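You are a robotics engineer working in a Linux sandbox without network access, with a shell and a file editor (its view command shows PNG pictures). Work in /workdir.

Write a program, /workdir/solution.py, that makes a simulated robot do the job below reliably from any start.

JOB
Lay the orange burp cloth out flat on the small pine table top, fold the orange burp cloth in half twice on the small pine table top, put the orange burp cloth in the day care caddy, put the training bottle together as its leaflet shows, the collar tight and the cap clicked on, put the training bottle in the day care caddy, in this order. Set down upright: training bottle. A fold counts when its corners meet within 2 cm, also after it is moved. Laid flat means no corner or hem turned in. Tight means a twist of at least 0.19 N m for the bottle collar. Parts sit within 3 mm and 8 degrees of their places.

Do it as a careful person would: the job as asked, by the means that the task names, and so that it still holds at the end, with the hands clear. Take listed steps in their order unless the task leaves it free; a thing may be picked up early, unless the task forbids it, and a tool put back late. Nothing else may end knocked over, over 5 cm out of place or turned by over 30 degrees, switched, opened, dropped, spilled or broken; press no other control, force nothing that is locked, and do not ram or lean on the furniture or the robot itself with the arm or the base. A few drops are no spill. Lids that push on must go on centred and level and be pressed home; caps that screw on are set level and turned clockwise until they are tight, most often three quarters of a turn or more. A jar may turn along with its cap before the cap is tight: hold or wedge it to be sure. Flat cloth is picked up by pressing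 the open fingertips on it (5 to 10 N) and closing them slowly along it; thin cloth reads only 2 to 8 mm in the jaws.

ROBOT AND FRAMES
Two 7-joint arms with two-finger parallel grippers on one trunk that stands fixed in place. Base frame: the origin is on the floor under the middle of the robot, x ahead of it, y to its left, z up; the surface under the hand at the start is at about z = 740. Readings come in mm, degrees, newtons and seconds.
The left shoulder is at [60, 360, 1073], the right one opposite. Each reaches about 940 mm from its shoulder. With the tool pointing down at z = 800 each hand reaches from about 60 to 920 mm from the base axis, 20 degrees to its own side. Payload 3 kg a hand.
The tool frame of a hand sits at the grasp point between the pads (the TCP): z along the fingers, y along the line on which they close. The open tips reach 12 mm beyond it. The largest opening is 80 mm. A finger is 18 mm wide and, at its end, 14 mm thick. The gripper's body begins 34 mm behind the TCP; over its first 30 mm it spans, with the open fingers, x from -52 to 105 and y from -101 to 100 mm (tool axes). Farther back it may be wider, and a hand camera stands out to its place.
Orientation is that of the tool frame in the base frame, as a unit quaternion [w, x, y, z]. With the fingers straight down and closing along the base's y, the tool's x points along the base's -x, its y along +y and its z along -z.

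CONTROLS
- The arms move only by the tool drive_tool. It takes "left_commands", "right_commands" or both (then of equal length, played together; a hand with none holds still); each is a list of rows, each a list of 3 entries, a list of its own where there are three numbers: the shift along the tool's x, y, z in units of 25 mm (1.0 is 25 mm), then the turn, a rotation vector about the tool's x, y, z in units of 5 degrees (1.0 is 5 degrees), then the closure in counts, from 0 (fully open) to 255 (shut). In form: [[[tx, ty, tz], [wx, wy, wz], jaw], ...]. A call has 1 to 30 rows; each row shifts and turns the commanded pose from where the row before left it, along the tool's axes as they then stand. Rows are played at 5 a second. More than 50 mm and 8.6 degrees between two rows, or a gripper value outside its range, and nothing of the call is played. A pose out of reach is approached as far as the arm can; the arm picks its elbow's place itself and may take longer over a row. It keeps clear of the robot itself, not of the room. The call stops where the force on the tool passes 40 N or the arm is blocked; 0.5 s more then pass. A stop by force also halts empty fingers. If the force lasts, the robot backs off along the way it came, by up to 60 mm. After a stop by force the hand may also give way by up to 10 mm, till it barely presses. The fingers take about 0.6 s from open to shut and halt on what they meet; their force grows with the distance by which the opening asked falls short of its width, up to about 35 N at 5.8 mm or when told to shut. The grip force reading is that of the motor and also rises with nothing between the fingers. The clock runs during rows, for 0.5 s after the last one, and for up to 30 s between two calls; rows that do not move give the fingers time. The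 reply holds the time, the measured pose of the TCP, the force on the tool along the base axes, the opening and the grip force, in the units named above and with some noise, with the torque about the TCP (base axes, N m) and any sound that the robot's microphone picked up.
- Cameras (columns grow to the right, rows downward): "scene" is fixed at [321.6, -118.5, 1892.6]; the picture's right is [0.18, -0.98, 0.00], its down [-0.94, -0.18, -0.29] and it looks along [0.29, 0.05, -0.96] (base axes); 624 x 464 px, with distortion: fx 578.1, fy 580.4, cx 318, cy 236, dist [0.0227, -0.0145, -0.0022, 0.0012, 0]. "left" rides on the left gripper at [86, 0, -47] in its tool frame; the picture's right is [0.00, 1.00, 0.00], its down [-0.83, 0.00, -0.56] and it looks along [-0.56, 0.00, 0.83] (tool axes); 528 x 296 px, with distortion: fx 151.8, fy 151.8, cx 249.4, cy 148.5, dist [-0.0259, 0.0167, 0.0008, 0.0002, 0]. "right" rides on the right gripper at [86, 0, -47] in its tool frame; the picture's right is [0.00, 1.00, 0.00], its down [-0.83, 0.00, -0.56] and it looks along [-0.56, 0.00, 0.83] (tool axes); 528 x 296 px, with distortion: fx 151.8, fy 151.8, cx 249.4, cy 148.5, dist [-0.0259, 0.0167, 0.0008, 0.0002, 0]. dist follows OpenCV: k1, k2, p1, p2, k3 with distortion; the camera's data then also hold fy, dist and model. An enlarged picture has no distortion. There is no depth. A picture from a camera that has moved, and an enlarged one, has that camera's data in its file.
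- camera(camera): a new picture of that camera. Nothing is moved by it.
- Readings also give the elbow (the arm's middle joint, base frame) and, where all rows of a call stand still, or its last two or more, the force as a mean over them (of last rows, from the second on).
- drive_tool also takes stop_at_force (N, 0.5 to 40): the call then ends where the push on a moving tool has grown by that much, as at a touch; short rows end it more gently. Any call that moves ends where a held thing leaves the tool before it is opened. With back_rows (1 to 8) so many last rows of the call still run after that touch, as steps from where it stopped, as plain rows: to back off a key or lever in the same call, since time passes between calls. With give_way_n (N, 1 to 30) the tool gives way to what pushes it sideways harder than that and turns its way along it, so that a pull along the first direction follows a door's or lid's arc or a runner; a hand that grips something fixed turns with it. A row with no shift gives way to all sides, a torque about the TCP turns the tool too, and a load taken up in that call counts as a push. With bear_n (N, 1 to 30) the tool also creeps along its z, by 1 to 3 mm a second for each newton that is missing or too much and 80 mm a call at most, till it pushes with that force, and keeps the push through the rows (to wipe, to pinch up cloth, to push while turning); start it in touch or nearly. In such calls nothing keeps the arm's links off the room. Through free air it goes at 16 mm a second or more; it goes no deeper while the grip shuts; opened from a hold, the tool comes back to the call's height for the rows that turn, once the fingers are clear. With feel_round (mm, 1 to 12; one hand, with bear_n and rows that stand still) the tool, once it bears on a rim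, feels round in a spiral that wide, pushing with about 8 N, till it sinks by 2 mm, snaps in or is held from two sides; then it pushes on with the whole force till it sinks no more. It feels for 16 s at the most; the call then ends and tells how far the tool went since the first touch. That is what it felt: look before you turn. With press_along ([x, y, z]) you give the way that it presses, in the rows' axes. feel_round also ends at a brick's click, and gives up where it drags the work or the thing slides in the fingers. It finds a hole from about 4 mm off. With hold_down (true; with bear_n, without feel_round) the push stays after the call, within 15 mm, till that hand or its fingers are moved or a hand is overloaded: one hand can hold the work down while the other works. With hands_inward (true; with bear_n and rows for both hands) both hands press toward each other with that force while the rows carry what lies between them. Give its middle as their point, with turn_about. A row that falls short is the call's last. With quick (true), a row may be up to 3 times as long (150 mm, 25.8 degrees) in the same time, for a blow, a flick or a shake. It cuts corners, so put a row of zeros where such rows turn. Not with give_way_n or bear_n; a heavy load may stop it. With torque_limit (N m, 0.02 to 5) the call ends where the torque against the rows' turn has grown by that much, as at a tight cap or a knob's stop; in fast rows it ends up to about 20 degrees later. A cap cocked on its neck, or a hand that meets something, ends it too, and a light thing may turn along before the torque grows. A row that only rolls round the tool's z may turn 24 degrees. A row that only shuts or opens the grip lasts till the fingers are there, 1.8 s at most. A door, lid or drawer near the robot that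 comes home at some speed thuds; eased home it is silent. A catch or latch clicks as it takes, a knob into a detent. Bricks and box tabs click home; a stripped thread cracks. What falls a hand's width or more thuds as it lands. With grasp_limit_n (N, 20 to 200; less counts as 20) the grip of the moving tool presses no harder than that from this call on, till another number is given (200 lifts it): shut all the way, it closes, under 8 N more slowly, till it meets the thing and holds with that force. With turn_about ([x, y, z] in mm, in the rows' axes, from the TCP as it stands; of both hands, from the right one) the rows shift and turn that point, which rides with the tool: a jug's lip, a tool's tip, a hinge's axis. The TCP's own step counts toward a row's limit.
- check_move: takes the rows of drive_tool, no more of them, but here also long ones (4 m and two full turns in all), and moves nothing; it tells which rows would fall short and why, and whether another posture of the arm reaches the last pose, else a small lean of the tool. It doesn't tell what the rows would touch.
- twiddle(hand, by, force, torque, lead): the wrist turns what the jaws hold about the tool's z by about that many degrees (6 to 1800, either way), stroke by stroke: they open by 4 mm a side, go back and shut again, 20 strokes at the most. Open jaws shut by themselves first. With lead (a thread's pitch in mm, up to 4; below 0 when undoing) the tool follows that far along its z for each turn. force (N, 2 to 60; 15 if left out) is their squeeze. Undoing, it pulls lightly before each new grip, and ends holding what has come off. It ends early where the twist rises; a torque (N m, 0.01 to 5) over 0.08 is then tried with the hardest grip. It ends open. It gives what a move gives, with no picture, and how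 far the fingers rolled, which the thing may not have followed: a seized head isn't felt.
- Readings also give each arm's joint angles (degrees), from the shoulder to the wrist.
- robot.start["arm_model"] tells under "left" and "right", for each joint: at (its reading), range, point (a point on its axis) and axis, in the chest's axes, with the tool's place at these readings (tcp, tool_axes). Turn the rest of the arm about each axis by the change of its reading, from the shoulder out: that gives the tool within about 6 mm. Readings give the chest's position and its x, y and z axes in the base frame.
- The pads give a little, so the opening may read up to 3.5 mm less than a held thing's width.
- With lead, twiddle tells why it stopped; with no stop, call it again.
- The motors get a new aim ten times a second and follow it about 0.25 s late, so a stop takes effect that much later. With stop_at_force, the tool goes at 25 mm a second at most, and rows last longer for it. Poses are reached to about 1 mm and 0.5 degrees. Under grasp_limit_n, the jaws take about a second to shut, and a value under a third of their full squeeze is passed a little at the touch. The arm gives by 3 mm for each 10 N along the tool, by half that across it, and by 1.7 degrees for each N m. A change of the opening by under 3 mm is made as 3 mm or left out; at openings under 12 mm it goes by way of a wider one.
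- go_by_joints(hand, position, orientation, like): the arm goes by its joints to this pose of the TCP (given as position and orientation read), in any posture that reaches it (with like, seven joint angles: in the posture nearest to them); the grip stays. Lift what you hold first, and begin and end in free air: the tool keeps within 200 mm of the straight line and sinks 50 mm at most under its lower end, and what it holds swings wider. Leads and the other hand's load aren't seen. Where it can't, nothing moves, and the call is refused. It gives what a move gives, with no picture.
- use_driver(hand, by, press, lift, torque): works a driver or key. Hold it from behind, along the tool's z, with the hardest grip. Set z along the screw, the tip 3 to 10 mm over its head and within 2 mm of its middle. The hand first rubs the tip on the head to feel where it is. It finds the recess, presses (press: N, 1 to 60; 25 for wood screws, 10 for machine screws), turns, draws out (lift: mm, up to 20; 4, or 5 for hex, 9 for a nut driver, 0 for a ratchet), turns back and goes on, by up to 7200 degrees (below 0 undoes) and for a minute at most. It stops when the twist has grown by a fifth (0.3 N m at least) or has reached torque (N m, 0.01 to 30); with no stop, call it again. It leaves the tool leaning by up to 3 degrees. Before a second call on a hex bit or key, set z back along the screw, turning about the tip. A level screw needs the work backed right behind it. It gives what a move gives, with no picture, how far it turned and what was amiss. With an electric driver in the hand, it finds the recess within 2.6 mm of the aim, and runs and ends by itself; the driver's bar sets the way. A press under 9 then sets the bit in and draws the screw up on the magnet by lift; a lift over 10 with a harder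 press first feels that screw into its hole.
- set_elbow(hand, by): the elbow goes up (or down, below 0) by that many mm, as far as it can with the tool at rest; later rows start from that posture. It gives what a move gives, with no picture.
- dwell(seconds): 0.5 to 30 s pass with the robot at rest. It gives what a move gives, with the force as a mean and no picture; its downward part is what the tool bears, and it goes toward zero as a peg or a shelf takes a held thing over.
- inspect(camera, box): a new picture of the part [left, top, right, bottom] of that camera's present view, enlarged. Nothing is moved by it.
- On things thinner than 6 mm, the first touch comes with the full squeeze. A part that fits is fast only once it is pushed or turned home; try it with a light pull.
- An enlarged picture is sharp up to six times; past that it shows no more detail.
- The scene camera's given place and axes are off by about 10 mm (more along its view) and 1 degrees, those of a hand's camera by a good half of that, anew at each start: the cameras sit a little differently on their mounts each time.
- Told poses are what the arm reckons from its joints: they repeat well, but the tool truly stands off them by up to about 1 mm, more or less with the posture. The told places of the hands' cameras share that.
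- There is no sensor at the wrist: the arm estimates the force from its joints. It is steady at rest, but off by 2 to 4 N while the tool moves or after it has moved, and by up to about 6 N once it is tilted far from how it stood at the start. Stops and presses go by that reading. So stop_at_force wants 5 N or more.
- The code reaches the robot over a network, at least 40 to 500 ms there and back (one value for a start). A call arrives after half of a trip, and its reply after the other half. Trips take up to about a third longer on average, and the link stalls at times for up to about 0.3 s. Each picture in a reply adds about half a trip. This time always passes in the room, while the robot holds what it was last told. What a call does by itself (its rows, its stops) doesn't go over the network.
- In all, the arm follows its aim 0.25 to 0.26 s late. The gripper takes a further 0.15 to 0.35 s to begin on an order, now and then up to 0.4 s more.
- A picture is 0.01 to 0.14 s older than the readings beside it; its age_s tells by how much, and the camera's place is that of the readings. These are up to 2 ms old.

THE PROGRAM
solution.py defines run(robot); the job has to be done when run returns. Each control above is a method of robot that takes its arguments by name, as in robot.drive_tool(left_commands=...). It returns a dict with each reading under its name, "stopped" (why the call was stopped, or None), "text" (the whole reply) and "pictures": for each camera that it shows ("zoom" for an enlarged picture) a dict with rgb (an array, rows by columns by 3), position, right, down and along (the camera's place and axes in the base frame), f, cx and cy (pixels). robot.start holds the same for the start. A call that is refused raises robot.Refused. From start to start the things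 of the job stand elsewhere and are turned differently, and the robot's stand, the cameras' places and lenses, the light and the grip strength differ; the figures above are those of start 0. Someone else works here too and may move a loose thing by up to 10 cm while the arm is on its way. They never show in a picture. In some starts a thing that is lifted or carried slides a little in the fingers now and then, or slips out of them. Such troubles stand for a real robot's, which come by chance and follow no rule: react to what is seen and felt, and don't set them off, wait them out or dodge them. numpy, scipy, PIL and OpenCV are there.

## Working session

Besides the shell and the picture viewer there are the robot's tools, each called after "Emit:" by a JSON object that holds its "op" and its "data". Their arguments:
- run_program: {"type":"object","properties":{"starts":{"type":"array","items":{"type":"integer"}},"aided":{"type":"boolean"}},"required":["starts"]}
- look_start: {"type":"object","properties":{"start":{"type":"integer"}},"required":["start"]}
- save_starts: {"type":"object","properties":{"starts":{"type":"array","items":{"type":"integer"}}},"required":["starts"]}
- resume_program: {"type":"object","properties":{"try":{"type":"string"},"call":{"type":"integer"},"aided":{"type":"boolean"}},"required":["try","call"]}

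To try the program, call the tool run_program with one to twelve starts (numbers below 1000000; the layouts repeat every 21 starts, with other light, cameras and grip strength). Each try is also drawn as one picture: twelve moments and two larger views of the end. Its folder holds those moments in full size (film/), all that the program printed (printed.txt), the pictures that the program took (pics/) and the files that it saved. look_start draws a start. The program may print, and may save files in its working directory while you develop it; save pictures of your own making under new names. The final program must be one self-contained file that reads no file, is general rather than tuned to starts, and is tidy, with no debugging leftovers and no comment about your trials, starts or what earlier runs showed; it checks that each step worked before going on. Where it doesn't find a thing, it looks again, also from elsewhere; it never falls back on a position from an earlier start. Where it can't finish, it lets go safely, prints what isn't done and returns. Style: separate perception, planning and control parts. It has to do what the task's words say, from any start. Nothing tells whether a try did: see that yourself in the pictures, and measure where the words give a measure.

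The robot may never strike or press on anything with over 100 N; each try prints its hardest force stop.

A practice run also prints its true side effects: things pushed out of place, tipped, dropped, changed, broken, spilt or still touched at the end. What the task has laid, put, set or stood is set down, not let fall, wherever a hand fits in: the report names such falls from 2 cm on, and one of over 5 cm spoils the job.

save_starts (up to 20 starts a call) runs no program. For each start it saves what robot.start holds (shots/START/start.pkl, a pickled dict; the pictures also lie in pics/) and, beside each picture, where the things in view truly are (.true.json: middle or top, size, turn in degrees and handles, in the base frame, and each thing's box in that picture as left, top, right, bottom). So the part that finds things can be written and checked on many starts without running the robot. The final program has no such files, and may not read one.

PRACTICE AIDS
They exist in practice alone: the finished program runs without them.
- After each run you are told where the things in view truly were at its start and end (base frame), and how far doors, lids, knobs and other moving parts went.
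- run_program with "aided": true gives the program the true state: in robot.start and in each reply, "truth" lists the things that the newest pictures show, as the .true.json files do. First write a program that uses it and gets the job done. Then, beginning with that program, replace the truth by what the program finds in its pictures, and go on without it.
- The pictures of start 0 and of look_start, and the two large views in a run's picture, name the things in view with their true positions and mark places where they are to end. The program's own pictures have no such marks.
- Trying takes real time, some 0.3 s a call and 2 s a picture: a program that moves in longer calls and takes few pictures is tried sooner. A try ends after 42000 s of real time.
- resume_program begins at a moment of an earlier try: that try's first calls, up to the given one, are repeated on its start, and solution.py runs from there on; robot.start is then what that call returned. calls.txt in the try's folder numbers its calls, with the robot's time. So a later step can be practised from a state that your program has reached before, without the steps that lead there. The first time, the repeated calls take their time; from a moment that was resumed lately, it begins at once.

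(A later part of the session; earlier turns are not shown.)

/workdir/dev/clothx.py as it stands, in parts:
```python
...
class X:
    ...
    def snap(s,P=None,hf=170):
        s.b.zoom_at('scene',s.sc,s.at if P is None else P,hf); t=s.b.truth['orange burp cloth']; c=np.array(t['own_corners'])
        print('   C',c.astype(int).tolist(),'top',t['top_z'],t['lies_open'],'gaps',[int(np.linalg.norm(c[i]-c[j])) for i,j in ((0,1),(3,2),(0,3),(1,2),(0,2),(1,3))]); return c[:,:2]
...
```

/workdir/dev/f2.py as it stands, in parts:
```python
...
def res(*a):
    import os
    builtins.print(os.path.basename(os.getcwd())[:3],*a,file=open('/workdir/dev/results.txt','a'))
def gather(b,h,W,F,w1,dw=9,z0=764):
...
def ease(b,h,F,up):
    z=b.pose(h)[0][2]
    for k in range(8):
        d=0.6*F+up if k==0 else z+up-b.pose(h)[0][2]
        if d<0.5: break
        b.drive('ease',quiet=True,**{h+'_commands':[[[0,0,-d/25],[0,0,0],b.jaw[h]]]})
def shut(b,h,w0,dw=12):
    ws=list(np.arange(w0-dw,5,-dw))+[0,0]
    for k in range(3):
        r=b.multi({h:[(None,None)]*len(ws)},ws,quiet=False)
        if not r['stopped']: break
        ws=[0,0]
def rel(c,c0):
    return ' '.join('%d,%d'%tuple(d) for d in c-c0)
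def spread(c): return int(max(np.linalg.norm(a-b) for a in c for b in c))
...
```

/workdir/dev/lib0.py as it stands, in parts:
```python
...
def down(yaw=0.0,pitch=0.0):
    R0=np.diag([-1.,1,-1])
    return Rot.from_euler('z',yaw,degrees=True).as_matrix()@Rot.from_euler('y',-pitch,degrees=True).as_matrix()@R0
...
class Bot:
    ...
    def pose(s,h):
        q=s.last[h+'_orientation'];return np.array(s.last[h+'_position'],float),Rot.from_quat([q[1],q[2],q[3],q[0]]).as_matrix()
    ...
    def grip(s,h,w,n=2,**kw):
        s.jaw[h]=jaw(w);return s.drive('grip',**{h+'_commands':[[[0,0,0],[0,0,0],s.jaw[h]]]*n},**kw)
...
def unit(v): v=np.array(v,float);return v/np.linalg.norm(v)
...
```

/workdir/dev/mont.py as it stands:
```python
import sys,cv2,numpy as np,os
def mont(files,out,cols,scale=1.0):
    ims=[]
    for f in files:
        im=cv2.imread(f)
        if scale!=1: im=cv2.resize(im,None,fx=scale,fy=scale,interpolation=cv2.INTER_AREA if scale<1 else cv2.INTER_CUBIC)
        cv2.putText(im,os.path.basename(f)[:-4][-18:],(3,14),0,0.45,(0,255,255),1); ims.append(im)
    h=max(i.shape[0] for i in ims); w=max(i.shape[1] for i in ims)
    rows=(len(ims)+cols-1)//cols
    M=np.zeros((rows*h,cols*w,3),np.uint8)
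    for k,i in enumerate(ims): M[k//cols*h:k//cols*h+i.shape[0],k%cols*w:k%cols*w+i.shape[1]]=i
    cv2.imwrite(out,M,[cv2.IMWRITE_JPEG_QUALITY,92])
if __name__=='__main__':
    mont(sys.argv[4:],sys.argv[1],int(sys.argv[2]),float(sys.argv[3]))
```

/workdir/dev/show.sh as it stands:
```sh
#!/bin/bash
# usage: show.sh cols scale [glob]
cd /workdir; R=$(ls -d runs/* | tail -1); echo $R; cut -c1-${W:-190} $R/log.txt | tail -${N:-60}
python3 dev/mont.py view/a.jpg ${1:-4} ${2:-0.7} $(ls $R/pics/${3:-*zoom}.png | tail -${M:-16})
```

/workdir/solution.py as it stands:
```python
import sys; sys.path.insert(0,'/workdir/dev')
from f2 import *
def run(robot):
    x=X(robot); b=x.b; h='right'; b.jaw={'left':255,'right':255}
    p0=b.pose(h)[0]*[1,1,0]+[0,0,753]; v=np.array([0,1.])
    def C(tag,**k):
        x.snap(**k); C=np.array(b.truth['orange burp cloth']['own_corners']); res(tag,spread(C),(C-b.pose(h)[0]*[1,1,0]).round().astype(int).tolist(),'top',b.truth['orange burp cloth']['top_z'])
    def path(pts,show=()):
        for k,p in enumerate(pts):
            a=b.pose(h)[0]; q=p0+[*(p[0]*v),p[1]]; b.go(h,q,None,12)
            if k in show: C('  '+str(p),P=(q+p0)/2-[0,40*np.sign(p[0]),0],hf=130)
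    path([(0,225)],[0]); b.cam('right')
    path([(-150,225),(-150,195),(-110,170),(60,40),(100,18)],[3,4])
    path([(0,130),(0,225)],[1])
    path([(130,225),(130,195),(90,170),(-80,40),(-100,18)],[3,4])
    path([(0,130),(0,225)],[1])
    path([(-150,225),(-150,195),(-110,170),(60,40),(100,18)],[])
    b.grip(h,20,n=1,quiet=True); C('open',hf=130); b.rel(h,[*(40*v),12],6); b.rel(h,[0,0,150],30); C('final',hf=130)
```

View /workdir/view/a.jpg

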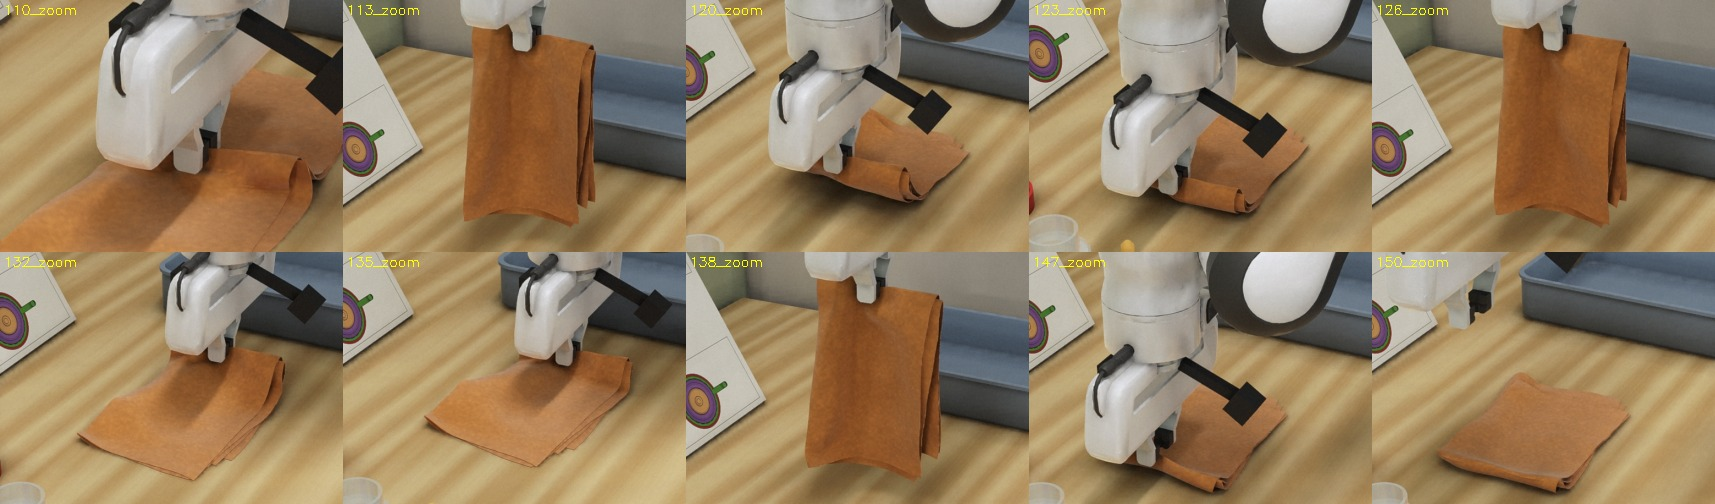

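```bash
cd /workdir; for r in runs/01[5-9]*; do echo "=== $r"; grep -v '^import\|^from' $r/solution.py | cut -c1-200 | tail -14; grep CLOTH $r/log.txt | tail -1 | cut -c1-150; done; python3 dev/mont.py view/a.jpg 5 0.5 $(for r in runs/016* runs/017* ; do ls $r/pics/*zoom.png | tail -5; done)
```

```text
=== runs/015_start8
    for z in (900,775): b.both([([*P['left'],z],down(Y['left']))],[([*P['right'],z],down(Y['right']))],step=25)
    b.pinch2(['left','right'],W)
    b.both([(b.pose('left')[0]+[0,0,15],None)],[(b.pose('right')[0]+[0,0,15],None)]); c=snap()
    G={'right':c[0]+(m+W)*u+s*v,'left':c[3]+(m+W)*u-s*v}
    p0={h:b.pose(h)[0] for h in P}
    def arc(h,t): return np.array([*((G[h]-p0[h][:2])*(1-np.cos(t))/2),np.sin(t)*80])
    TT=np.linspace(0,np.pi,25)
    for seg in (TT[1:9],TT[9:14],TT[14:19],TT[19:]):
        b.multi({h:[(p0[h]+arc(h,t),down(Y[h])) for t in seg] for h in P},quiet=False); snap()
    snap(b.pose('left')[0]-[0,0,10],50)
    b.multi({h:[(None,None)]*2 for h in P},[30,70],quiet=False)
    snap(b.pose('left')[0]-[0,0,10],50)
    b.both([(b.pose('left')[0]+[-30,0,40],None),(b.pose('left')[0]+[-30,0,150],None)],[(b.pose('right')[0]+[-30,0,40],None),(b.pose('right')[0]+[-30,0,150],None)],step=15); snap()
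    b.cam('right');b.cam('left')
   CLOTH [[511, -322, 741], [781, -339, 750], [799, -57, 741], [529, -9, 741]] top 769.0 open 0.8 sides [271. 283. 274. 314.] diag [391. 415.] {}
=== runs/016_start8
    for z in (900,775): b.both([([*P['left'],z],down(Y['left']))],[([*P['right'],z],down(Y['right']))],step=25)
    b.pinch2(['left','right'],W)
    b.both([(b.pose('left')[0]+[0,0,15],None)],[(b.pose('right')[0]+[0,0,15],None)]); c=snap()
    G={'right':c[0]+(m+W)*u+s*v,'left':c[3]+(m+W)*u-s*v}
    p0={h:b.pose(h)[0] for h in P}
    def arc(h,t): return np.array([*((G[h]-p0[h][:2])*(1-np.cos(t))/2),np.sin(t)*80])
    TT=np.linspace(0,np.pi,25)
    for seg in (TT[1:9],TT[9:14],TT[14:19],TT[19:]):
        b.multi({h:[(p0[h]+arc(h,t),down(Y[h])) for t in seg] for h in P},quiet=False); snap()
    snap(b.pose('left')[0]-[0,0,10],50)
    b.multi({h:[(None,None)]*2 for h in P},[30,70],quiet=False)
    snap(b.pose('left')[0]-[0,0,10],50)
    b.both([(b.pose('left')[0]+[-30,0,40],None),(b.pose('left')[0]+[-30,0,150],None)],[(b.pose('right')[0]+[-30,0,40],None),(b.pose('right')[0]+[-30,0,150],None)],step=15); snap()
    b.cam('right');b.cam('left')
   CLOTH [[502, -300, 741], [556, -307, 742], [644, 52, 741], [569, 64, 741]] top 761.0 open 0.42 sides [ 54. 370.  76. 370.] diag [380. 371.] {}
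=== runs/017_start8
    b.jaw={'left':jaw(W),'right':jaw(W)}
    for z in (900,775): b.both([([*P['left'],z],down(Y['left']))],[([*P['right'],z],down(Y['right']))],step=25)
    b.pinch2(['left','right'],W)
    p0={h:b.pose(h)[0] for h in P}
    L=136-W/2
    b.many({h:(p0[h]+[0,0,L*.6],None) for h in P},12); snap()
    b.many({h:(p0[h]+[0,0,L+15],None) for h in P},12); snap()
    way={h:lay(p0[h]+[*(-60*u),L],u,L,762) for h in P}
    b.many({h:(way[h][0]+[0,0,5],None) for h in P},12)
    for a,z in ((0,6),(6,14),(14,22)):
        b.multi({h:[(q,down(Y[h])) for q in way[h][a:z]] for h in P},quiet=False); snap()
    b.multi({h:[(None,None)]*2 for h in P},[20,40],quiet=False)
    snap(b.pose('left')[0]-[0,0,10],60)
    b.many({h:(b.pose(h)[0]+[0,0,150],None) for h in P},20); snap()
   CLOTH [[567, -275, 741], [826, -213, 741], [761, 51, 741], [508, 72, 741]] top 769.0 open 0.78 sides [266. 272. 254. 352.] diag [379. 427.] {}
=== runs/018_start15
    b.jaw={'left':jaw(W),'right':jaw(W)}
    for z in (900,775): b.both([([*P['left'],z],down(Y['left']))],[([*P['right'],z],down(Y['right']))],step=25)
    b.pinch2(['left','right'],W)
    p0={h:b.pose(h)[0] for h in P}
    L=136-W/2
    b.many({h:(p0[h]+[0,0,L*.6],None) for h in P},12); snap()
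    b.many({h:(p0[h]+[0,0,L+15],None) for h in P},12); snap()
    way={h:lay(p0[h]+[*(-90*u),L],u,L,762) for h in P}
    b.many({h:(way[h][0]+[0,0,5],None) for h in P},12)
    for a,z in ((0,6),(6,14),(14,22)):
        b.multi({h:[(q,down(Y[h])) for q in way[h][a:z]] for h in P},quiet=False); snap()
    b.multi({h:[(None,None)]*2 for h in P},[20,40],quiet=False)
    snap(b.pose('left')[0]-[0,0,10],60)
    b.many({h:(b.pose(h)[0]+[0,0,150],None) for h in P},20); snap()
   CLOTH [[568, -247, 741], [574, -251, 741], [581, 121, 741], [561, 122, 741]] top 768.0 open 0.49 sides [  7. 372.  20. 369.] diag [368. 373.] {}
=== runs/019_start15
    v=unit(c[2]+c[3]-c[0]-c[1]); u=np.array([v[1],-v[0]]); yaw=np.degrees(np.arctan2(u[1],u[0]))
    h='right'; W=46
    P=c.mean(0)+68*u; b.jaw[h]=jaw(W)
    for z in (900,785): b.go(h,[*P,z],down(yaw),25)
    b.pinch2([h],W,F=9,z0=765)
    p0=b.pose(h)[0]; L=186-W/2
    b.go(h,p0+[0,0,L*.5],None,12); snap()
    b.go(h,p0+[0,0,L+15],None,12); snap()
    way=lay(p0+[*(-130*v),L],v,L,768,run=1.1)
    b.go(h,way[0]+[0,0,5],None,12)
    for a,z in ((0,6),(6,14),(14,22)):
        b.multi({h:[(q,down(yaw)) for q in way[a:z]]},quiet=False); snap()
    b.grip(h,16); b.rel(h,[*(30*v),12],6); b.rel(h,[0,0,150],20); c=snap()
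    snap([*c.mean(0),745],70)
   CLOTH [[551, -146, 741], [703, -207, 741], [680, -83, 741], [555, -135, 741]] top 790.0 open 0.3 sides [164. 126. 135.  12.] diag [144. 165.] {}
```

View /workdir/view/a.jpg

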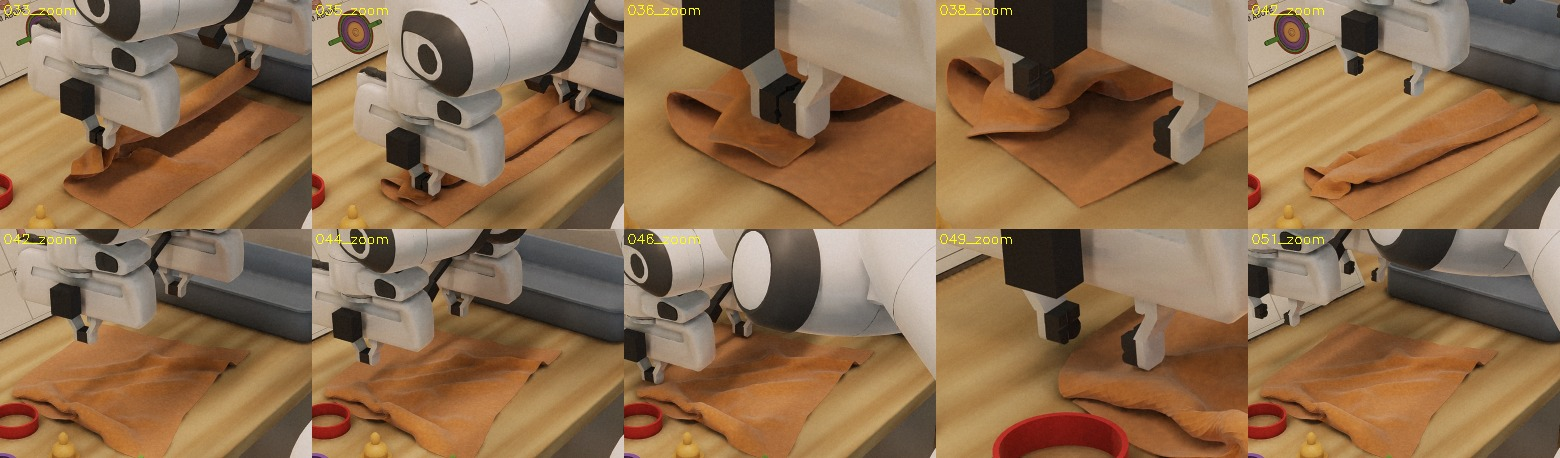

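```bash
cd /workdir; cat > solution.py <<'E'
import sys; sys.path.insert(0,'/workdir/dev')
from f2 import *
def run(robot):
    x=X(robot); b=x.b; h='right'; b.jaw={'left':255,'right':255}
    p0=b.pose(h)[0]*[1,1,0]+[0,0,753]; v=np.array([0,1.])
    def C(tag,**k):
        x.snap(**k); C=np.array(b.truth['orange burp cloth']['own_corners']); res(tag,spread(C),(C-p0*[1,1,0]).round().astype(int).tolist(),'top',b.truth['orange burp cloth']['top_z'])
    def path(pts,show=()):
        for k,p in enumerate(pts):
            q=p0+[*(p[0]*v),p[1]]; b.go(h,q,None,10)
            if k in show: C('  '+str(p),P=p0+[0,-20,p[1]/2],hf=130)
    res('nodrag')
    path([(0,215),(-100,215),(-100,195),(-100,160),(-75,135),(-30,85),(20,35),(40,18)],[3,4,5,7])
    res('push')
    path([(-30,130),(-50,215),(-100,215),(-100,195),(-70,170),(70,40),(90,18),(70,14),(50,14)],[6,7,8])
    b.grip(h,30,n=1,quiet=True); C('open',hf=130); b.rel(h,[0,0,150],30); C('final',hf=130)
E
: > dev/results.txt
```

```text
(no output)
```

Emit:
{"op": "resume_program", "data": {"try": "030_start15", "call": 84, "aided": true}}

```text
start 15: the program ran to its end; ended at 167 s after 29 calls; force stops 0; side effects: none; picture: runs/034_start15/film.png
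truly, at the start (base frame, mm): orange burp cloth middle [606.0, -102.0, 751.0], its own corners [[505.0, -196.0, 741.0], [737.0, -275.0, 746.0], [709.0, -6.0, 741.0], [475.0, 71.0, 742.0]], 59% lying open; small pine table top top [760.0, -82.0, 740.0], turned 90.0 degrees; day caddy top [620.0, -395.0, 744.0], turned -90.0 degrees; training bottle middle [621.0, 231.0, 789.0], turned 8.0 degrees; name band middle [774.0, 111.0, 749.0], turned 20.0 degrees; handle ring middle [487.0, 285.0, 757.0], turned -90.0 degrees; air vent middle [473.0, 146.0, 751.0], turned 128.0 degrees; bottle nipple middle [608.0, 148.0, 758.0], turned 151.0 degrees; bottle collar middle [636.0, 323.0, 752.0], turned -114.0 degrees; travel cap middle [807.0, 231.0, 761.0], turned -62.0 degrees; day care caddy middle [620.0, -395.0, 770.0], turned -90.0 degrees; lemon bar middle [550.0, 483.0, 754.0], turned -89.0 degrees; chocolate chip blondie middle [660.0, 483.0, 754.0], turned -93.0 degrees; small baking sheet middle [605.0, 520.0, 746.0], turned -90.0 degrees; fudge brownie middle [550.0, 558.0, 754.0], turned -87.0 degrees; raspberry bar middle [660.0, 558.0, 754.0], turned -91.0 degrees
truly, at the end (base frame, mm): orange burp cloth middle [625.0, -91.0, 744.0], its own corners [[547.0, -167.0, 741.0], [554.0, -171.0, 741.0], [582.0, -197.0, 741.0], [570.0, -186.0, 741.0]], 28% lying open; small pine table top top [760.0, -82.0, 740.0], turned 90.0 degrees; day caddy top [620.0, -395.0, 744.0], turned -90.0 degrees; training bottle middle [621.0, 231.0, 789.0], turned 8.0 degrees; name band middle [776.0, 112.0, 749.0], turned 19.0 degrees; handle ring middle [487.0, 285.0, 757.0], turned -90.0 degrees; air vent middle [473.0, 146.0, 751.0], turned 128.0 degrees; bottle nipple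 middle [608.0, 148.0, 758.0], turned 151.0 degrees; bottle collar middle [636.0, 323.0, 752.0], turned -114.0 degrees; travel cap middle [807.0, 231.0, 761.0], turned -62.0 degrees; bottle leaflet middle [960.0, -11.0, 873.0], turned -90.0 degrees; day care caddy middle [620.0, -395.0, 770.0], turned -90.0 degrees
```

```bash
cd /workdir; cat dev/results.txt; N=1 dev/show.sh 5 0.55
```

```text
034 nodrag
034   (-100, 160) 32 [[-73, -110, 744], [-67, -98, 741], [-49, -102, 741], [-58, -82, 741]] top 919.0
034   (-75, 135) 47 [[-74, -126, 741], [-66, -102, 741], [-48, -102, 741], [-57, -82, 743]] top 895.0
034   (-30, 85) 44 [[-75, -122, 741], [-66, -100, 741], [-48, -102, 741], [-58, -82, 742]] top 846.0
034   (40, 18) 35 [[-76, -106, 749], [-69, -100, 741], [-50, -96, 741], [-59, -76, 741]] top 778.0
034 push
034   (90, 18) 45 [[-82, -60, 741], [-75, -66, 741], [-48, -90, 741], [-60, -80, 741]] top 778.0
034   (70, 14) 46 [[-84, -72, 741], [-77, -78, 741], [-49, -102, 741], [-62, -92, 741]] top 775.0
034   (50, 14) 46 [[-85, -94, 741], [-78, -98, 741], [-50, -124, 741], [-62, -114, 741]] top 774.0
034 open 46 [[-85, -94, 741], [-78, -98, 741], [-50, -124, 741], [-62, -114, 741]] top 774.0
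034 final 46 [[-85, -94, 741], [-78, -98, 741], [-50, -124, 741], [-62, -114, 741]] top 774.0
runs/034_start15
   C [[547, -167, 741], [554, -171, 741], [582, -197, 741], [570, -186, 741]] top 774.0 0.28 gaps [8, 16, 29, 38, 46, 21]
```

View /workdir/view/a.jpg

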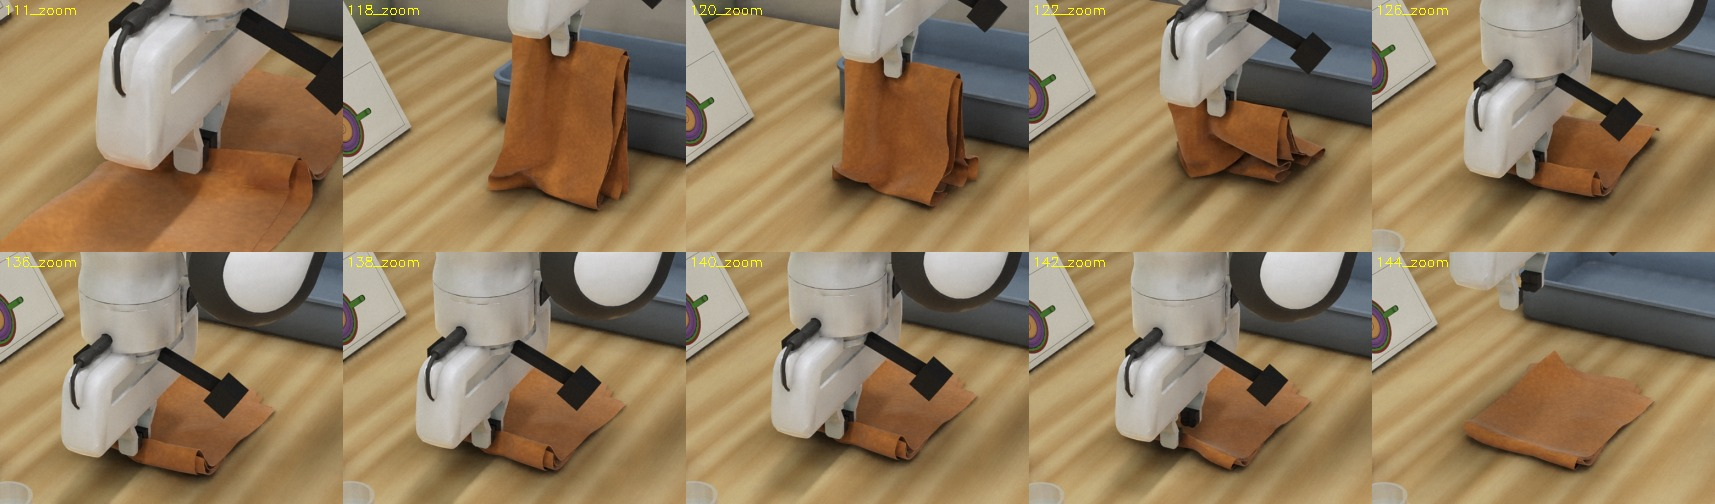

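```bash
cd /workdir; cat >> dev/f2.py <<'E'
def C3(x,tag,**k):
    x.snap(**k); t=x.b.truth['orange burp cloth']; C=np.array(t['own_corners']); res(tag,spread(C),C.round().astype(int).tolist(),'top',t['top_z']); return C[:,:2]
def sweep(b,p0,d,pts,step=12):
    for s,z in pts: b.many({h:(p0[h]+[*(s*d),z],None) for h in p0},step)
def foldH1(x,c,bias=0,W=48,side=18,F=11,sg=-1):
    b=x.b; v=unit(c[2]+c[3]-c[0]-c[1]); u=np.array([v[1],-v[0]]); yaw=np.degrees(np.arctan2(u[1],u[0])); d=sg*v
    P={'left':(c[0]+c[3])/2+side*u-bias*d,'right':(c[1]+c[2])/2-side*u-bias*d}
    b.jaw={h:jaw(W) for h in P}
    for z in (900,775): b.many({h:([*P[h],z],down(yaw)) for h in P},25)
    b.pinch2(['left','right'],W,F=F,dw=8)
    p0={h:b.pose(h)[0]*[1,1,0]+[0,0,753] for h in P}
    sweep(b,p0,d,[(0,215)],16); C3(x,'  hang1')
    sweep(b,p0,d,[(-130,215)],25); sweep(b,p0,d,[(-130,190),(-90,168),(75,35),(110,11)])
    b.multi({h:[(None,None)] for h in P},[14])
    b.many({h:(b.pose(h)[0]+[*(30*d),8],None) for h in P},6)
    b.many({h:(b.pose(h)[0]+[0,0,150],None) for h in P},30)
    b.go('left',[620,300,1200],down(90))
    return C3(x,'  fold1')
def foldH2(x,c,dy=93,W=78,F=12,w1=36,up=10,bias=0,sg1=-1,sg=1):
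    b=x.b; h='right'; u=unit(c[1]+c[2]-c[0]-c[3]); v=np.array([-u[1],u[0]]); yaw=np.degrees(np.arctan2(u[1],u[0]))-90; d=sg*u
    P=c.mean(0)+dy*sg1*v-bias*d; b.jaw[h]=jaw(W)
    for z in (850,785): b.go(h,[*P,z],down(yaw),25)
    gather(b,h,W,F,w1); ease(b,h,F,up); res('  gather',rel(x.snap([*P,760],90),c))
    shut(b,h,w1); res('  shut',b.last[h+'_width'],rel(x.snap([*P,760],90),c))
    p0={h:np.array([*P,753])}
    sweep(b,p0,d,[(0,170)]); C3(x,'  hang2',hf=140)
    sweep(b,p0,d,[(-100,170)],25); sweep(b,p0,d,[(-100,140),(-65,120),(45,40),(80,18)])
    b.grip(h,20,n=1,quiet=True); b.rel(h,[*(40*d),12],6); b.rel(h,[0,0,150],30)
    return C3(x,'  fold2',hf=140)
E
cat > solution.py <<'E'
import sys; sys.path.insert(0,'/workdir/dev')
from f2 import *
def run(robot):
    x=X(robot); c=x.snap(); c=foldH1(x,c); foldH2(x,c)
E
: > dev/results.txt
```

```text
(no output)
```

Emit:
{"op": "resume_program", "data": {"try": "013_start15", "call": 10, "aided": true}}

```text
start 15: the program ran to its end; ended at 109 s after 43 calls; force stops 2, the hardest at 61 N; side effects: pressed on wall right with the arm or base; picture: runs/035_start15/film.png
truly, at the start (base frame, mm): orange burp cloth middle [606.0, -102.0, 751.0], its own corners [[505.0, -196.0, 741.0], [737.0, -275.0, 746.0], [709.0, -6.0, 741.0], [475.0, 71.0, 742.0]], 59% lying open; small pine table top top [760.0, -82.0, 740.0], turned 90.0 degrees; day caddy top [620.0, -395.0, 744.0], turned -90.0 degrees; training bottle middle [621.0, 231.0, 789.0], turned 8.0 degrees; name band middle [774.0, 111.0, 749.0], turned 20.0 degrees; handle ring middle [487.0, 285.0, 757.0], turned -90.0 degrees; air vent middle [473.0, 146.0, 751.0], turned 128.0 degrees; bottle nipple middle [608.0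, 148.0, 758.0], turned 151.0 degrees; bottle collar middle [636.0, 323.0, 752.0], turned -114.0 degrees; travel cap middle [807.0, 231.0, 761.0], turned -62.0 degrees; day care caddy middle [620.0, -395.0, 770.0], turned -90.0 degrees; lemon bar middle [550.0, 483.0, 754.0], turned -89.0 degrees; chocolate chip blondie middle [660.0, 483.0, 754.0], turned -93.0 degrees; small baking sheet middle [605.0, 520.0, 746.0], turned -90.0 degrees; fudge brownie middle [550.0, 558.0, 754.0], turned -87.0 degrees; raspberry bar middle [660.0, 558.0, 754.0], turned -91.0 degrees
truly, at the end (base frame, mm): orange burp cloth middle [614.0, -54.0, 742.0], its own corners [[494.0, -222.0, 741.0], [736.0, -243.0, 741.0], [739.0, 127.0, 741.0], [464.0, 116.0, 741.0]], 90% lying open; small pine table top top [760.0, -82.0, 740.0], turned 90.0 degrees; training bottle middle [621.0, 231.0, 789.0], turned 8.0 degrees; name band middle [775.0, 112.0, 749.0], turned 19.0 degrees; handle ring middle [487.0, 285.0, 757.0], turned -90.0 degrees; air vent middle [473.0, 146.0, 751.0], turned 128.0 degrees; bottle nipple middle [608.0, 148.0, 758.0], turned 151.0 degrees; bottle collar middle [636.0, 323.0, 752.0], turned -114.0 degrees; travel cap middle [807.0, 231.0, 761.0], turned -62.0 degrees; bottle leaflet middle [960.0, -11.0, 873.0], turned -90.0 degrees; day care caddy middle [620.0, -395.0, 770.0], turned -90.0 degrees
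```

```bash
cd /workdir; cat dev/results.txt; N=1 dev/show.sh 4 0.62
```

```text
035   hang1 458 [[479, -222, 741], [752, -239, 741], [739, 127, 741], [465, 119, 741]] top 754.0
035   fold1 458 [[479, -222, 741], [752, -239, 741], [739, 127, 741], [465, 119, 741]] top 754.0
035   gather 14,1 -16,-4 0,0 -1,-3
035   shut 0.0 15,1 -16,-4 0,0 -1,-3
035   hang2 450 [[494, -222, 741], [736, -243, 741], [739, 127, 741], [464, 116, 741]] top 758.0
035   fold2 450 [[494, -222, 741], [736, -243, 741], [739, 127, 741], [464, 116, 741]] top 758.0
runs/035_start15
   C [[494, -222, 741], [736, -243, 741], [739, 127, 741], [464, 116, 741]] top 758.0 0.9 gaps [242, 275, 339, 370, 426, 450]
```

View /workdir/view/a.jpg

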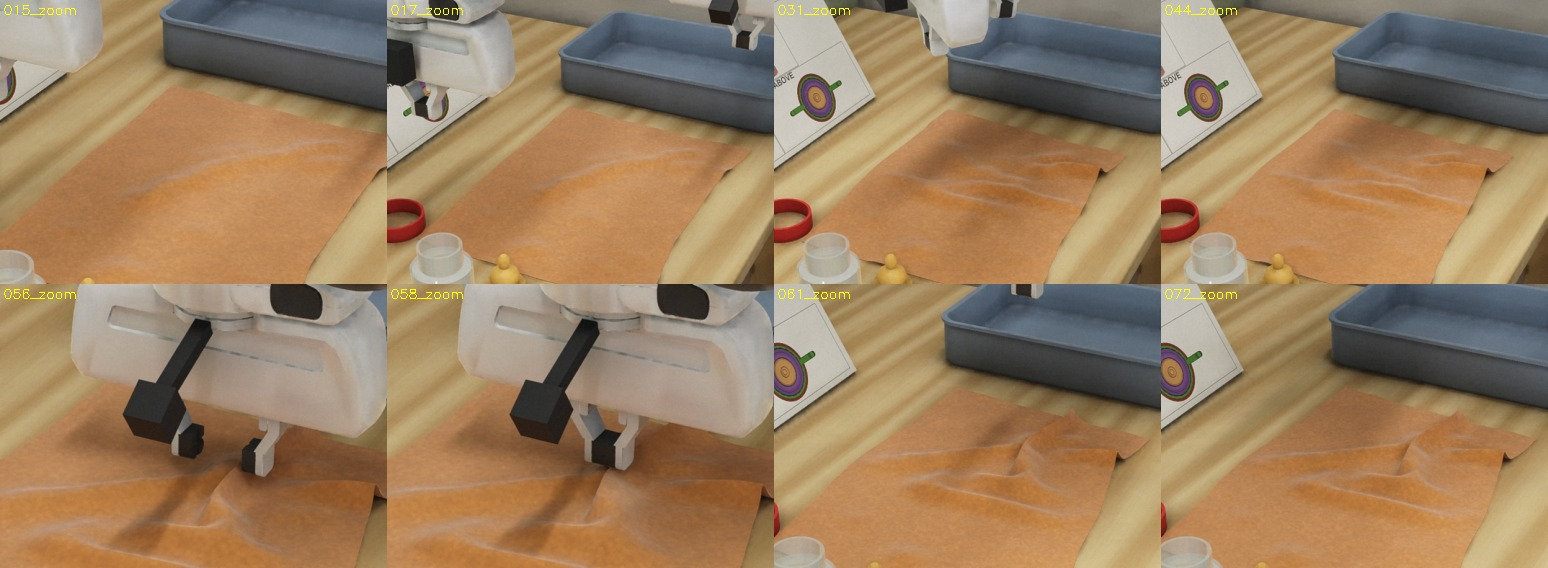

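```bash
cd /workdir; head -24 runs/035_start15/log.txt | cut -c1-190
```

```text
   C [[470, -242, 741], [747, -252, 741], [740, 121, 741], [464, 119, 741]] top 749.0 0.97 gaps [277, 276, 361, 373, 452, 466]
[25.3/4] both left [604.6, 28.4, 900.1] F=[-0.1, 0.5, 0.9] w=47.6 g=0.0 ['stopped in row 8 (left hand): the force on the tool passed its limit a']
[25.3/4] both right [613.8, -140.7, 896.6] F=[-2.2, -1.1, -1.4] w=48.4 g=0.1 ['stopped in row 8 (left hand): the force on the tool passed its limit a']
[28.8/7] both left [609.0, 46.7, 891.8] F=[0.6, 20.3, 2.9] w=47.6 g=0.1 ['the right forearm leant on something, up to 241 N', 'hardest press of base, trunk or arm so far: 236 N', 'stopped in
[28.8/7] both right [606.9, -100.9, 888.2] F=[-1.4, -19.8, -1.5] w=48.4 g=0.2 ['the right forearm leant on something, up to 241 N', 'hardest press of base, trunk or arm so far: 236 N', 'stop
[30.6/8] go left [611.2, 41.7, 873.9] F=[-1.3, 2.4, 0.8] w=47.6 g=0.0 ['the right forearm leant on something, up to 170 N', 'hardest press of base, trunk or arm so far: 236 N', 'stopped in r
[36.5/12] touch left [611.6, 38.5, 844.0] F=[-0.4, 0.2, 0.5] w=47.6 g=0.0 ['the right forearm leant on something, up to 41 N', 'hardest press of base, trunk or arm so far: 236 N']
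[40.8/18] touch right [606.4, -103.5, 759.5] F=[0.7, 0.3, 0.9] w=48.4 g=0.0 ['hardest press of base, trunk or arm so far: 236 N', 'stopped in row 2 (right hand): the force on the tool change
[42.1/21] multi left [610.8, 38.5, 832.5] F=[-0.1, 0.9, 0.9] w=47.6 g=0.0 ['hardest press of base, trunk or arm so far: 236 N']
[42.1/21] multi right [606.6, -102.7, 758.8] F=[-0.1, -1.7, 11.3] w=48.4 g=0.3 ['hardest press of base, trunk or arm so far: 236 N']
[50.1/45] multi left [613.8, 37.0, 782.6] F=[2.9, 6.6, 5.6] w=0.0 g=33.5 ['hardest press of base, trunk or arm so far: 236 N']
[50.1/45] multi right [606.2, -101.8, 755.2] F=[-2.0, -3.8, 10.2] w=0.0 g=6.9 ['hardest press of base, trunk or arm so far: 236 N']
   C [[479, -222, 741], [752, -239, 741], [739, 127, 741], [465, 119, 741]] top 754.0 0.95 gaps [273, 274, 341, 366, 435, 458]
[61.5/57] both left [611.8, 15.3, 827.2] F=[0.4, 0.4, 0.1] w=0.0 g=33.2 ['the right forearm leant on something, up to 28 N', 'hardest press of base, trunk or arm so far: 236 N', 'stopped in 
[61.5/57] both right [604.9, -123.7, 830.5] F=[0.9, -0.2, -0.9] w=0.0 g=7.0 ['the right forearm leant on something, up to 28 N', 'hardest press of base, trunk or arm so far: 236 N', 'stopped
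[63.4/59] both left [613.6, 9.4, 821.5] F=[-0.9, 1.0, -0.9] w=0.0 g=32.9 ['the right forearm leant on something, up to 62 N', 'hardest press of base, trunk or arm so far: 236 N', 'stopped in
[63.4/59] both right [602.7, -125.5, 825.3] F=[-2.5, -0.8, -2.3] w=0.0 g=6.9 ['the right forearm leant on something, up to 62 N', 'hardest press of base, trunk or arm so far: 236 N', 'stoppe
[66.7/61] both left [614.6, -4.9, 825.2] F=[-0.6, 0.7, 0.5] w=14.0 g=0.0 ['the right forearm leant on something, up to 40 N', 'hardest press of base, trunk or arm so far: 236 N', 'stopped in
[66.7/61] both right [600.3, -136.4, 829.6] F=[0.4, -0.8, -0.9] w=14.0 g=0.2 ['the right forearm leant on something, up to 40 N', 'hardest press of base, trunk or arm so far: 236 N', 'stoppe
[71.7/66] go left [620.2, 299.3, 1200.6] F=[0.0, 0.6, 0.2] w=14.0 g=0.0 ['the right forearm leant on something, up to 21 N', 'hardest press of base, trunk or arm so far: 236 N', 'stopped in 
   C [[479, -222, 741], [752, -239, 741], [739, 127, 741], [465, 119, 741]] top 754.0 0.95 gaps [273, 274, 341, 366, 435, 458]
[80.7/78] touch right [608.2, -146.0, 753.7] F=[-2.1, 0.0, 0.7] w=77.6 g=0.1 ['hardest press of base, trunk or arm so far: 236 N', 'stopped in row 10 (right hand): the force on the tool chan
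[81.9/82] multi right [608.6, -145.8, 753.6] F=[-4.7, -1.5, 13.3] w=77.8 g=0.1 ['hardest press of base, trunk or arm so far: 236 N']
[88.9/100] multi right [609.0, -145.1, 753.7] F=[-0.9, -0.3, 10.0] w=34.7 g=1.0 ['hardest press of base, trunk or arm so far: 236 N']
```

View /workdir/runs/035_start15/film.png

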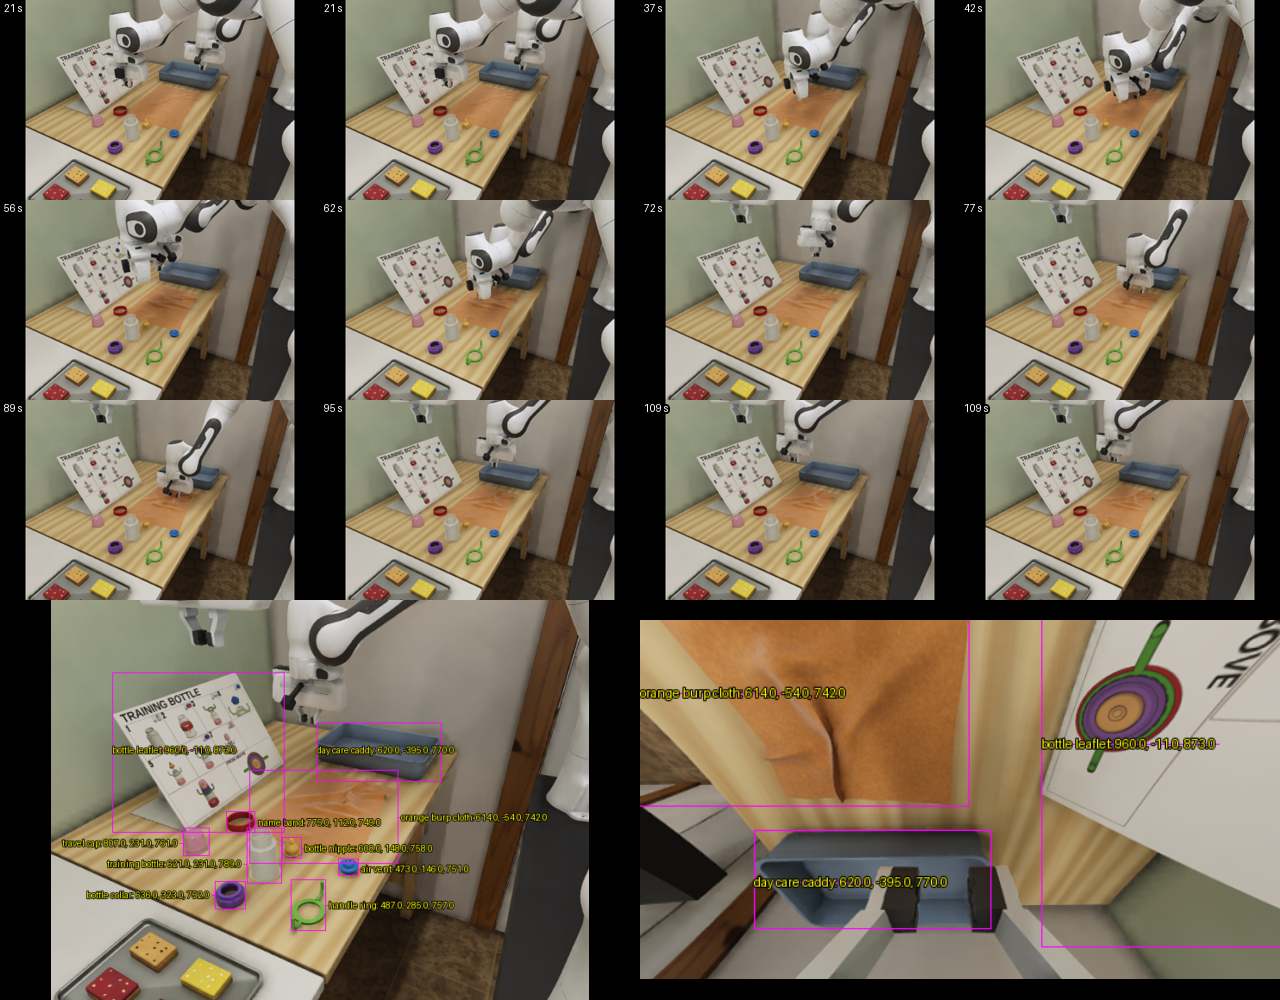

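```bash
cd /workdir; python3 - <<'E'
s=open('dev/f2.py').read()
s=s.replace("""    for z in (900,775): b.many({h:([*P[h],z],down(yaw)) for h in P},25)
    b.pinch2""","""    b.go('left',[*(P['left']+[0,300]),950],down(yaw)); b.go('right',[*P['right'],900],down(yaw))
    for z in (900,775): b.many({h:([*P[h],z],down(yaw)) for h in P},25); res('elbows',b.last['left_elbow'],b.last['right_elbow'],b.last['stopped'])
    b.pinch2""")
open('dev/f2.py','w').write(s)
E
: > dev/results.txt
```

```text
(no output)
```

Emit:
{"op": "resume_program", "data": {"try": "013_start15", "call": 10, "aided": true}}

```text
start 15: the program ran to its end; ended at 104 s after 45 calls; force stops 0; side effects: none; picture: runs/036_start15/film.png
truly, at the start (base frame, mm): orange burp cloth middle [606.0, -102.0, 751.0], its own corners [[505.0, -196.0, 741.0], [737.0, -275.0, 746.0], [709.0, -6.0, 741.0], [475.0, 71.0, 742.0]], 59% lying open; small pine table top top [760.0, -82.0, 740.0], turned 90.0 degrees; day caddy top [620.0, -395.0, 744.0], turned -90.0 degrees; training bottle middle [621.0, 231.0, 789.0], turned 8.0 degrees; name band middle [774.0, 111.0, 749.0], turned 20.0 degrees; handle ring middle [487.0, 285.0, 757.0], turned -90.0 degrees; air vent middle [473.0, 146.0, 751.0], turned 128.0 degrees; bottle nipple middle [608.0, 148.0, 758.0], turned 151.0 degrees; bottle collar middle [636.0, 323.0, 752.0], turned -114.0 degrees; travel cap middle [807.0, 231.0, 761.0], turned -62.0 degrees; day care caddy middle [620.0, -395.0, 770.0], turned -90.0 degrees; lemon bar middle [550.0, 483.0, 754.0], turned -89.0 degrees; chocolate chip blondie middle [660.0, 483.0, 754.0], turned -93.0 degrees; small baking sheet middle [605.0, 520.0, 746.0], turned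 -90.0 degrees; fudge brownie middle [550.0, 558.0, 754.0], turned -87.0 degrees; raspberry bar middle [660.0, 558.0, 754.0], turned -91.0 degrees
truly, at the end (base frame, mm): orange burp cloth middle [633.0, -87.0, 742.0], its own corners [[562.0, 67.0, 741.0], [793.0, -66.0, 741.0], [756.0, -36.0, 742.0], [481.0, -5.0, 741.0]], 55% lying open; small pine table top top [760.0, -82.0, 740.0], turned 90.0 degrees; day caddy top [620.0, -395.0, 744.0], turned -90.0 degrees; training bottle middle [621.0, 231.0, 789.0], turned 8.0 degrees; name band middle [775.0, 112.0, 749.0], turned 19.0 degrees; handle ring middle [487.0, 285.0, 757.0], turned -90.0 degrees; air vent middle [473.0, 146.0, 751.0], turned 128.0 degrees; bottle nipple middle [608.0, 148.0, 758.0], turned 151.0 degrees; bottle collar middle [636.0, 323.0, 752.0], turned -114.0 degrees; travel cap middle [807.0, 231.0, 761.0], turned -62.0 degrees; day care caddy middle [620.0, -395.0, 770.0], turned -90.0 degrees; bottle leaflet middle [960.0, -11.0, 873.0], turned -90.0 degrees
```

```bash
cd /workdir; cat dev/results.txt; N=1 dev/show.sh 4 0.62
```

```text
036 elbows [186.8, 254.0, 1355.2] [310.0, -250.0, 1251.9] None
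036 elbows [186.8, 254.0, 1355.2] [320.1, -260.1, 1242.9] None
036   hang1 330 [[511, -35, 741], [772, -92, 783], [713, -50, 780], [457, -6, 834]] top 963.0
036   fold1 320 [[556, 74, 741], [791, -46, 741], [749, -8, 741], [474, -1, 741]] top 760.0
036   gather 7,-5 -1,-23 1,-19 3,0
036   shut 2.2 6,-7 -1,-23 6,-31 7,-5
036   hang2 315 [[562, 67, 741], [790, -69, 741], [755, -39, 742], [481, -6, 741]] top 774.0
036   fold2 317 [[562, 67, 741], [793, -66, 741], [756, -36, 742], [481, -5, 741]] top 762.0
runs/036_start15
   C [[562, 67, 741], [793, -66, 741], [756, -36, 742], [481, -5, 741]] top 762.0 0.55 gaps [266, 276, 108, 47, 219, 317]
```

View /workdir/view/a.jpg

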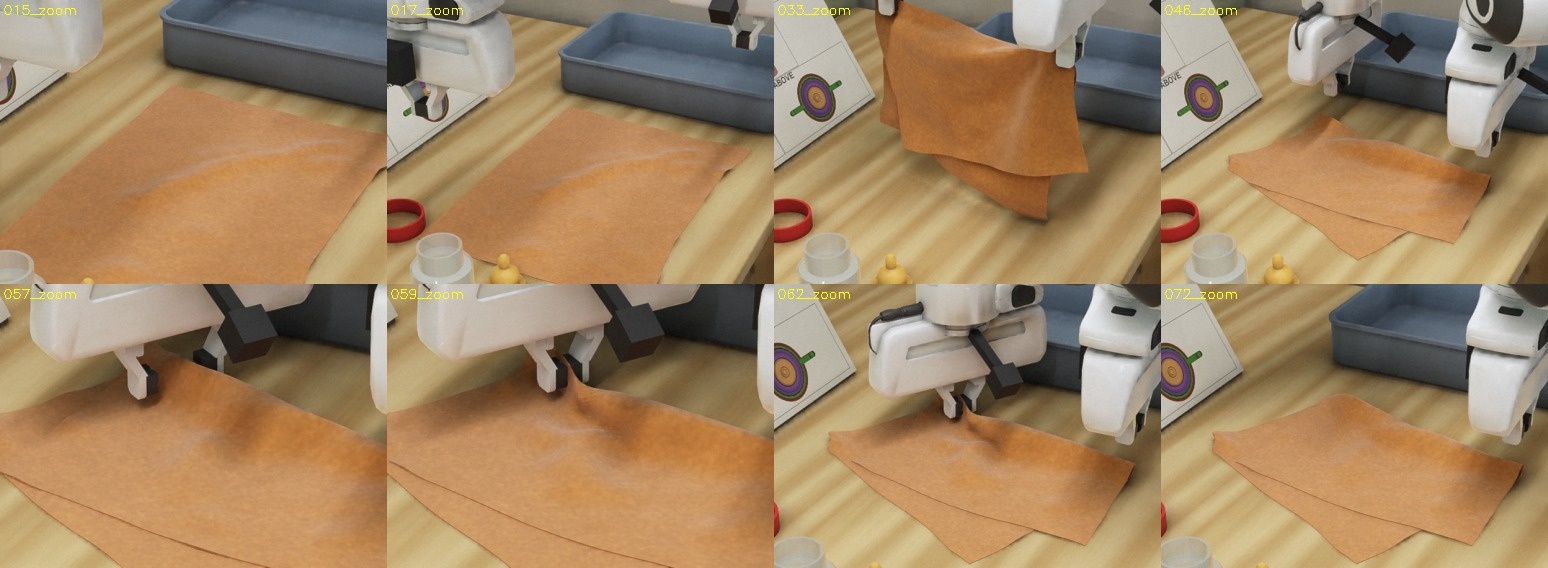

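```bash
cd /workdir; head -14 runs/036_start15/log.txt | cut -c1-210
```

```text
   C [[470, -242, 741], [747, -252, 741], [740, 121, 741], [464, 119, 741]] top 749.0 0.97 gaps [277, 276, 361, 373, 452, 466]
[37.2/17] touch left [486.4, -10.1, 753.2] F=[-0.1, -0.3, 0.6] w=47.6 g=0.1 ['stopped in row 6 (left hand): the force on the tool changed by as much']
[42.3/29] touch right [725.9, -65.8, 753.9] F=[0.0, 1.3, 1.5] w=48.4 g=0.0 ['stopped in row 6 (right hand): the force on the tool changed by as muc']
[43.5/33] multi left [487.1, -10.7, 753.2] F=[-2.0, 0.7, 10.5] w=47.6 g=0.1 
[43.5/33] multi right [726.7, -65.1, 753.6] F=[-2.3, 0.1, 10.2] w=48.4 g=0.2 
[51.5/59] multi left [487.8, -11.4, 753.3] F=[-1.2, -0.1, 12.3] w=1.7 g=43.2 
[51.5/59] multi right [727.9, -64.9, 753.5] F=[1.8, 2.0, 9.7] w=2.0 g=43.1 
   C [[511, -35, 741], [772, -92, 783], [713, -50, 780], [457, -6, 834]] top 963.0 0.12 gaps [270, 265, 111, 72, 206, 330]
   C [[556, 74, 741], [791, -46, 741], [749, -8, 741], [474, -1, 741]] top 760.0 0.57 gaps [263, 275, 111, 56, 209, 320]
[80.5/138] touch right [694.5, -166.0, 754.0] F=[-2.5, -0.2, 1.5] w=77.6 g=0.2 ['stopped in row 9 (right hand): the force on the tool changed by as muc']
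[81.8/142] multi right [695.1, -165.8, 753.1] F=[-3.9, -1.9, 12.6] w=77.3 g=0.0 
[88.9/163] multi right [695.7, -164.9, 753.3] F=[-1.1, 3.5, 10.7] w=33.9 g=1.8 
   C [[563, 69, 741], [790, -69, 741], [750, -27, 741], [477, -1, 741]] top 768.0 0.55 gaps [265, 274, 110, 58, 210, 320]
[93.0/175] multi right [694.2, -166.9, 764.1] F=[-1.8, 1.0, -1.3] w=2.2 g=43.1 
```

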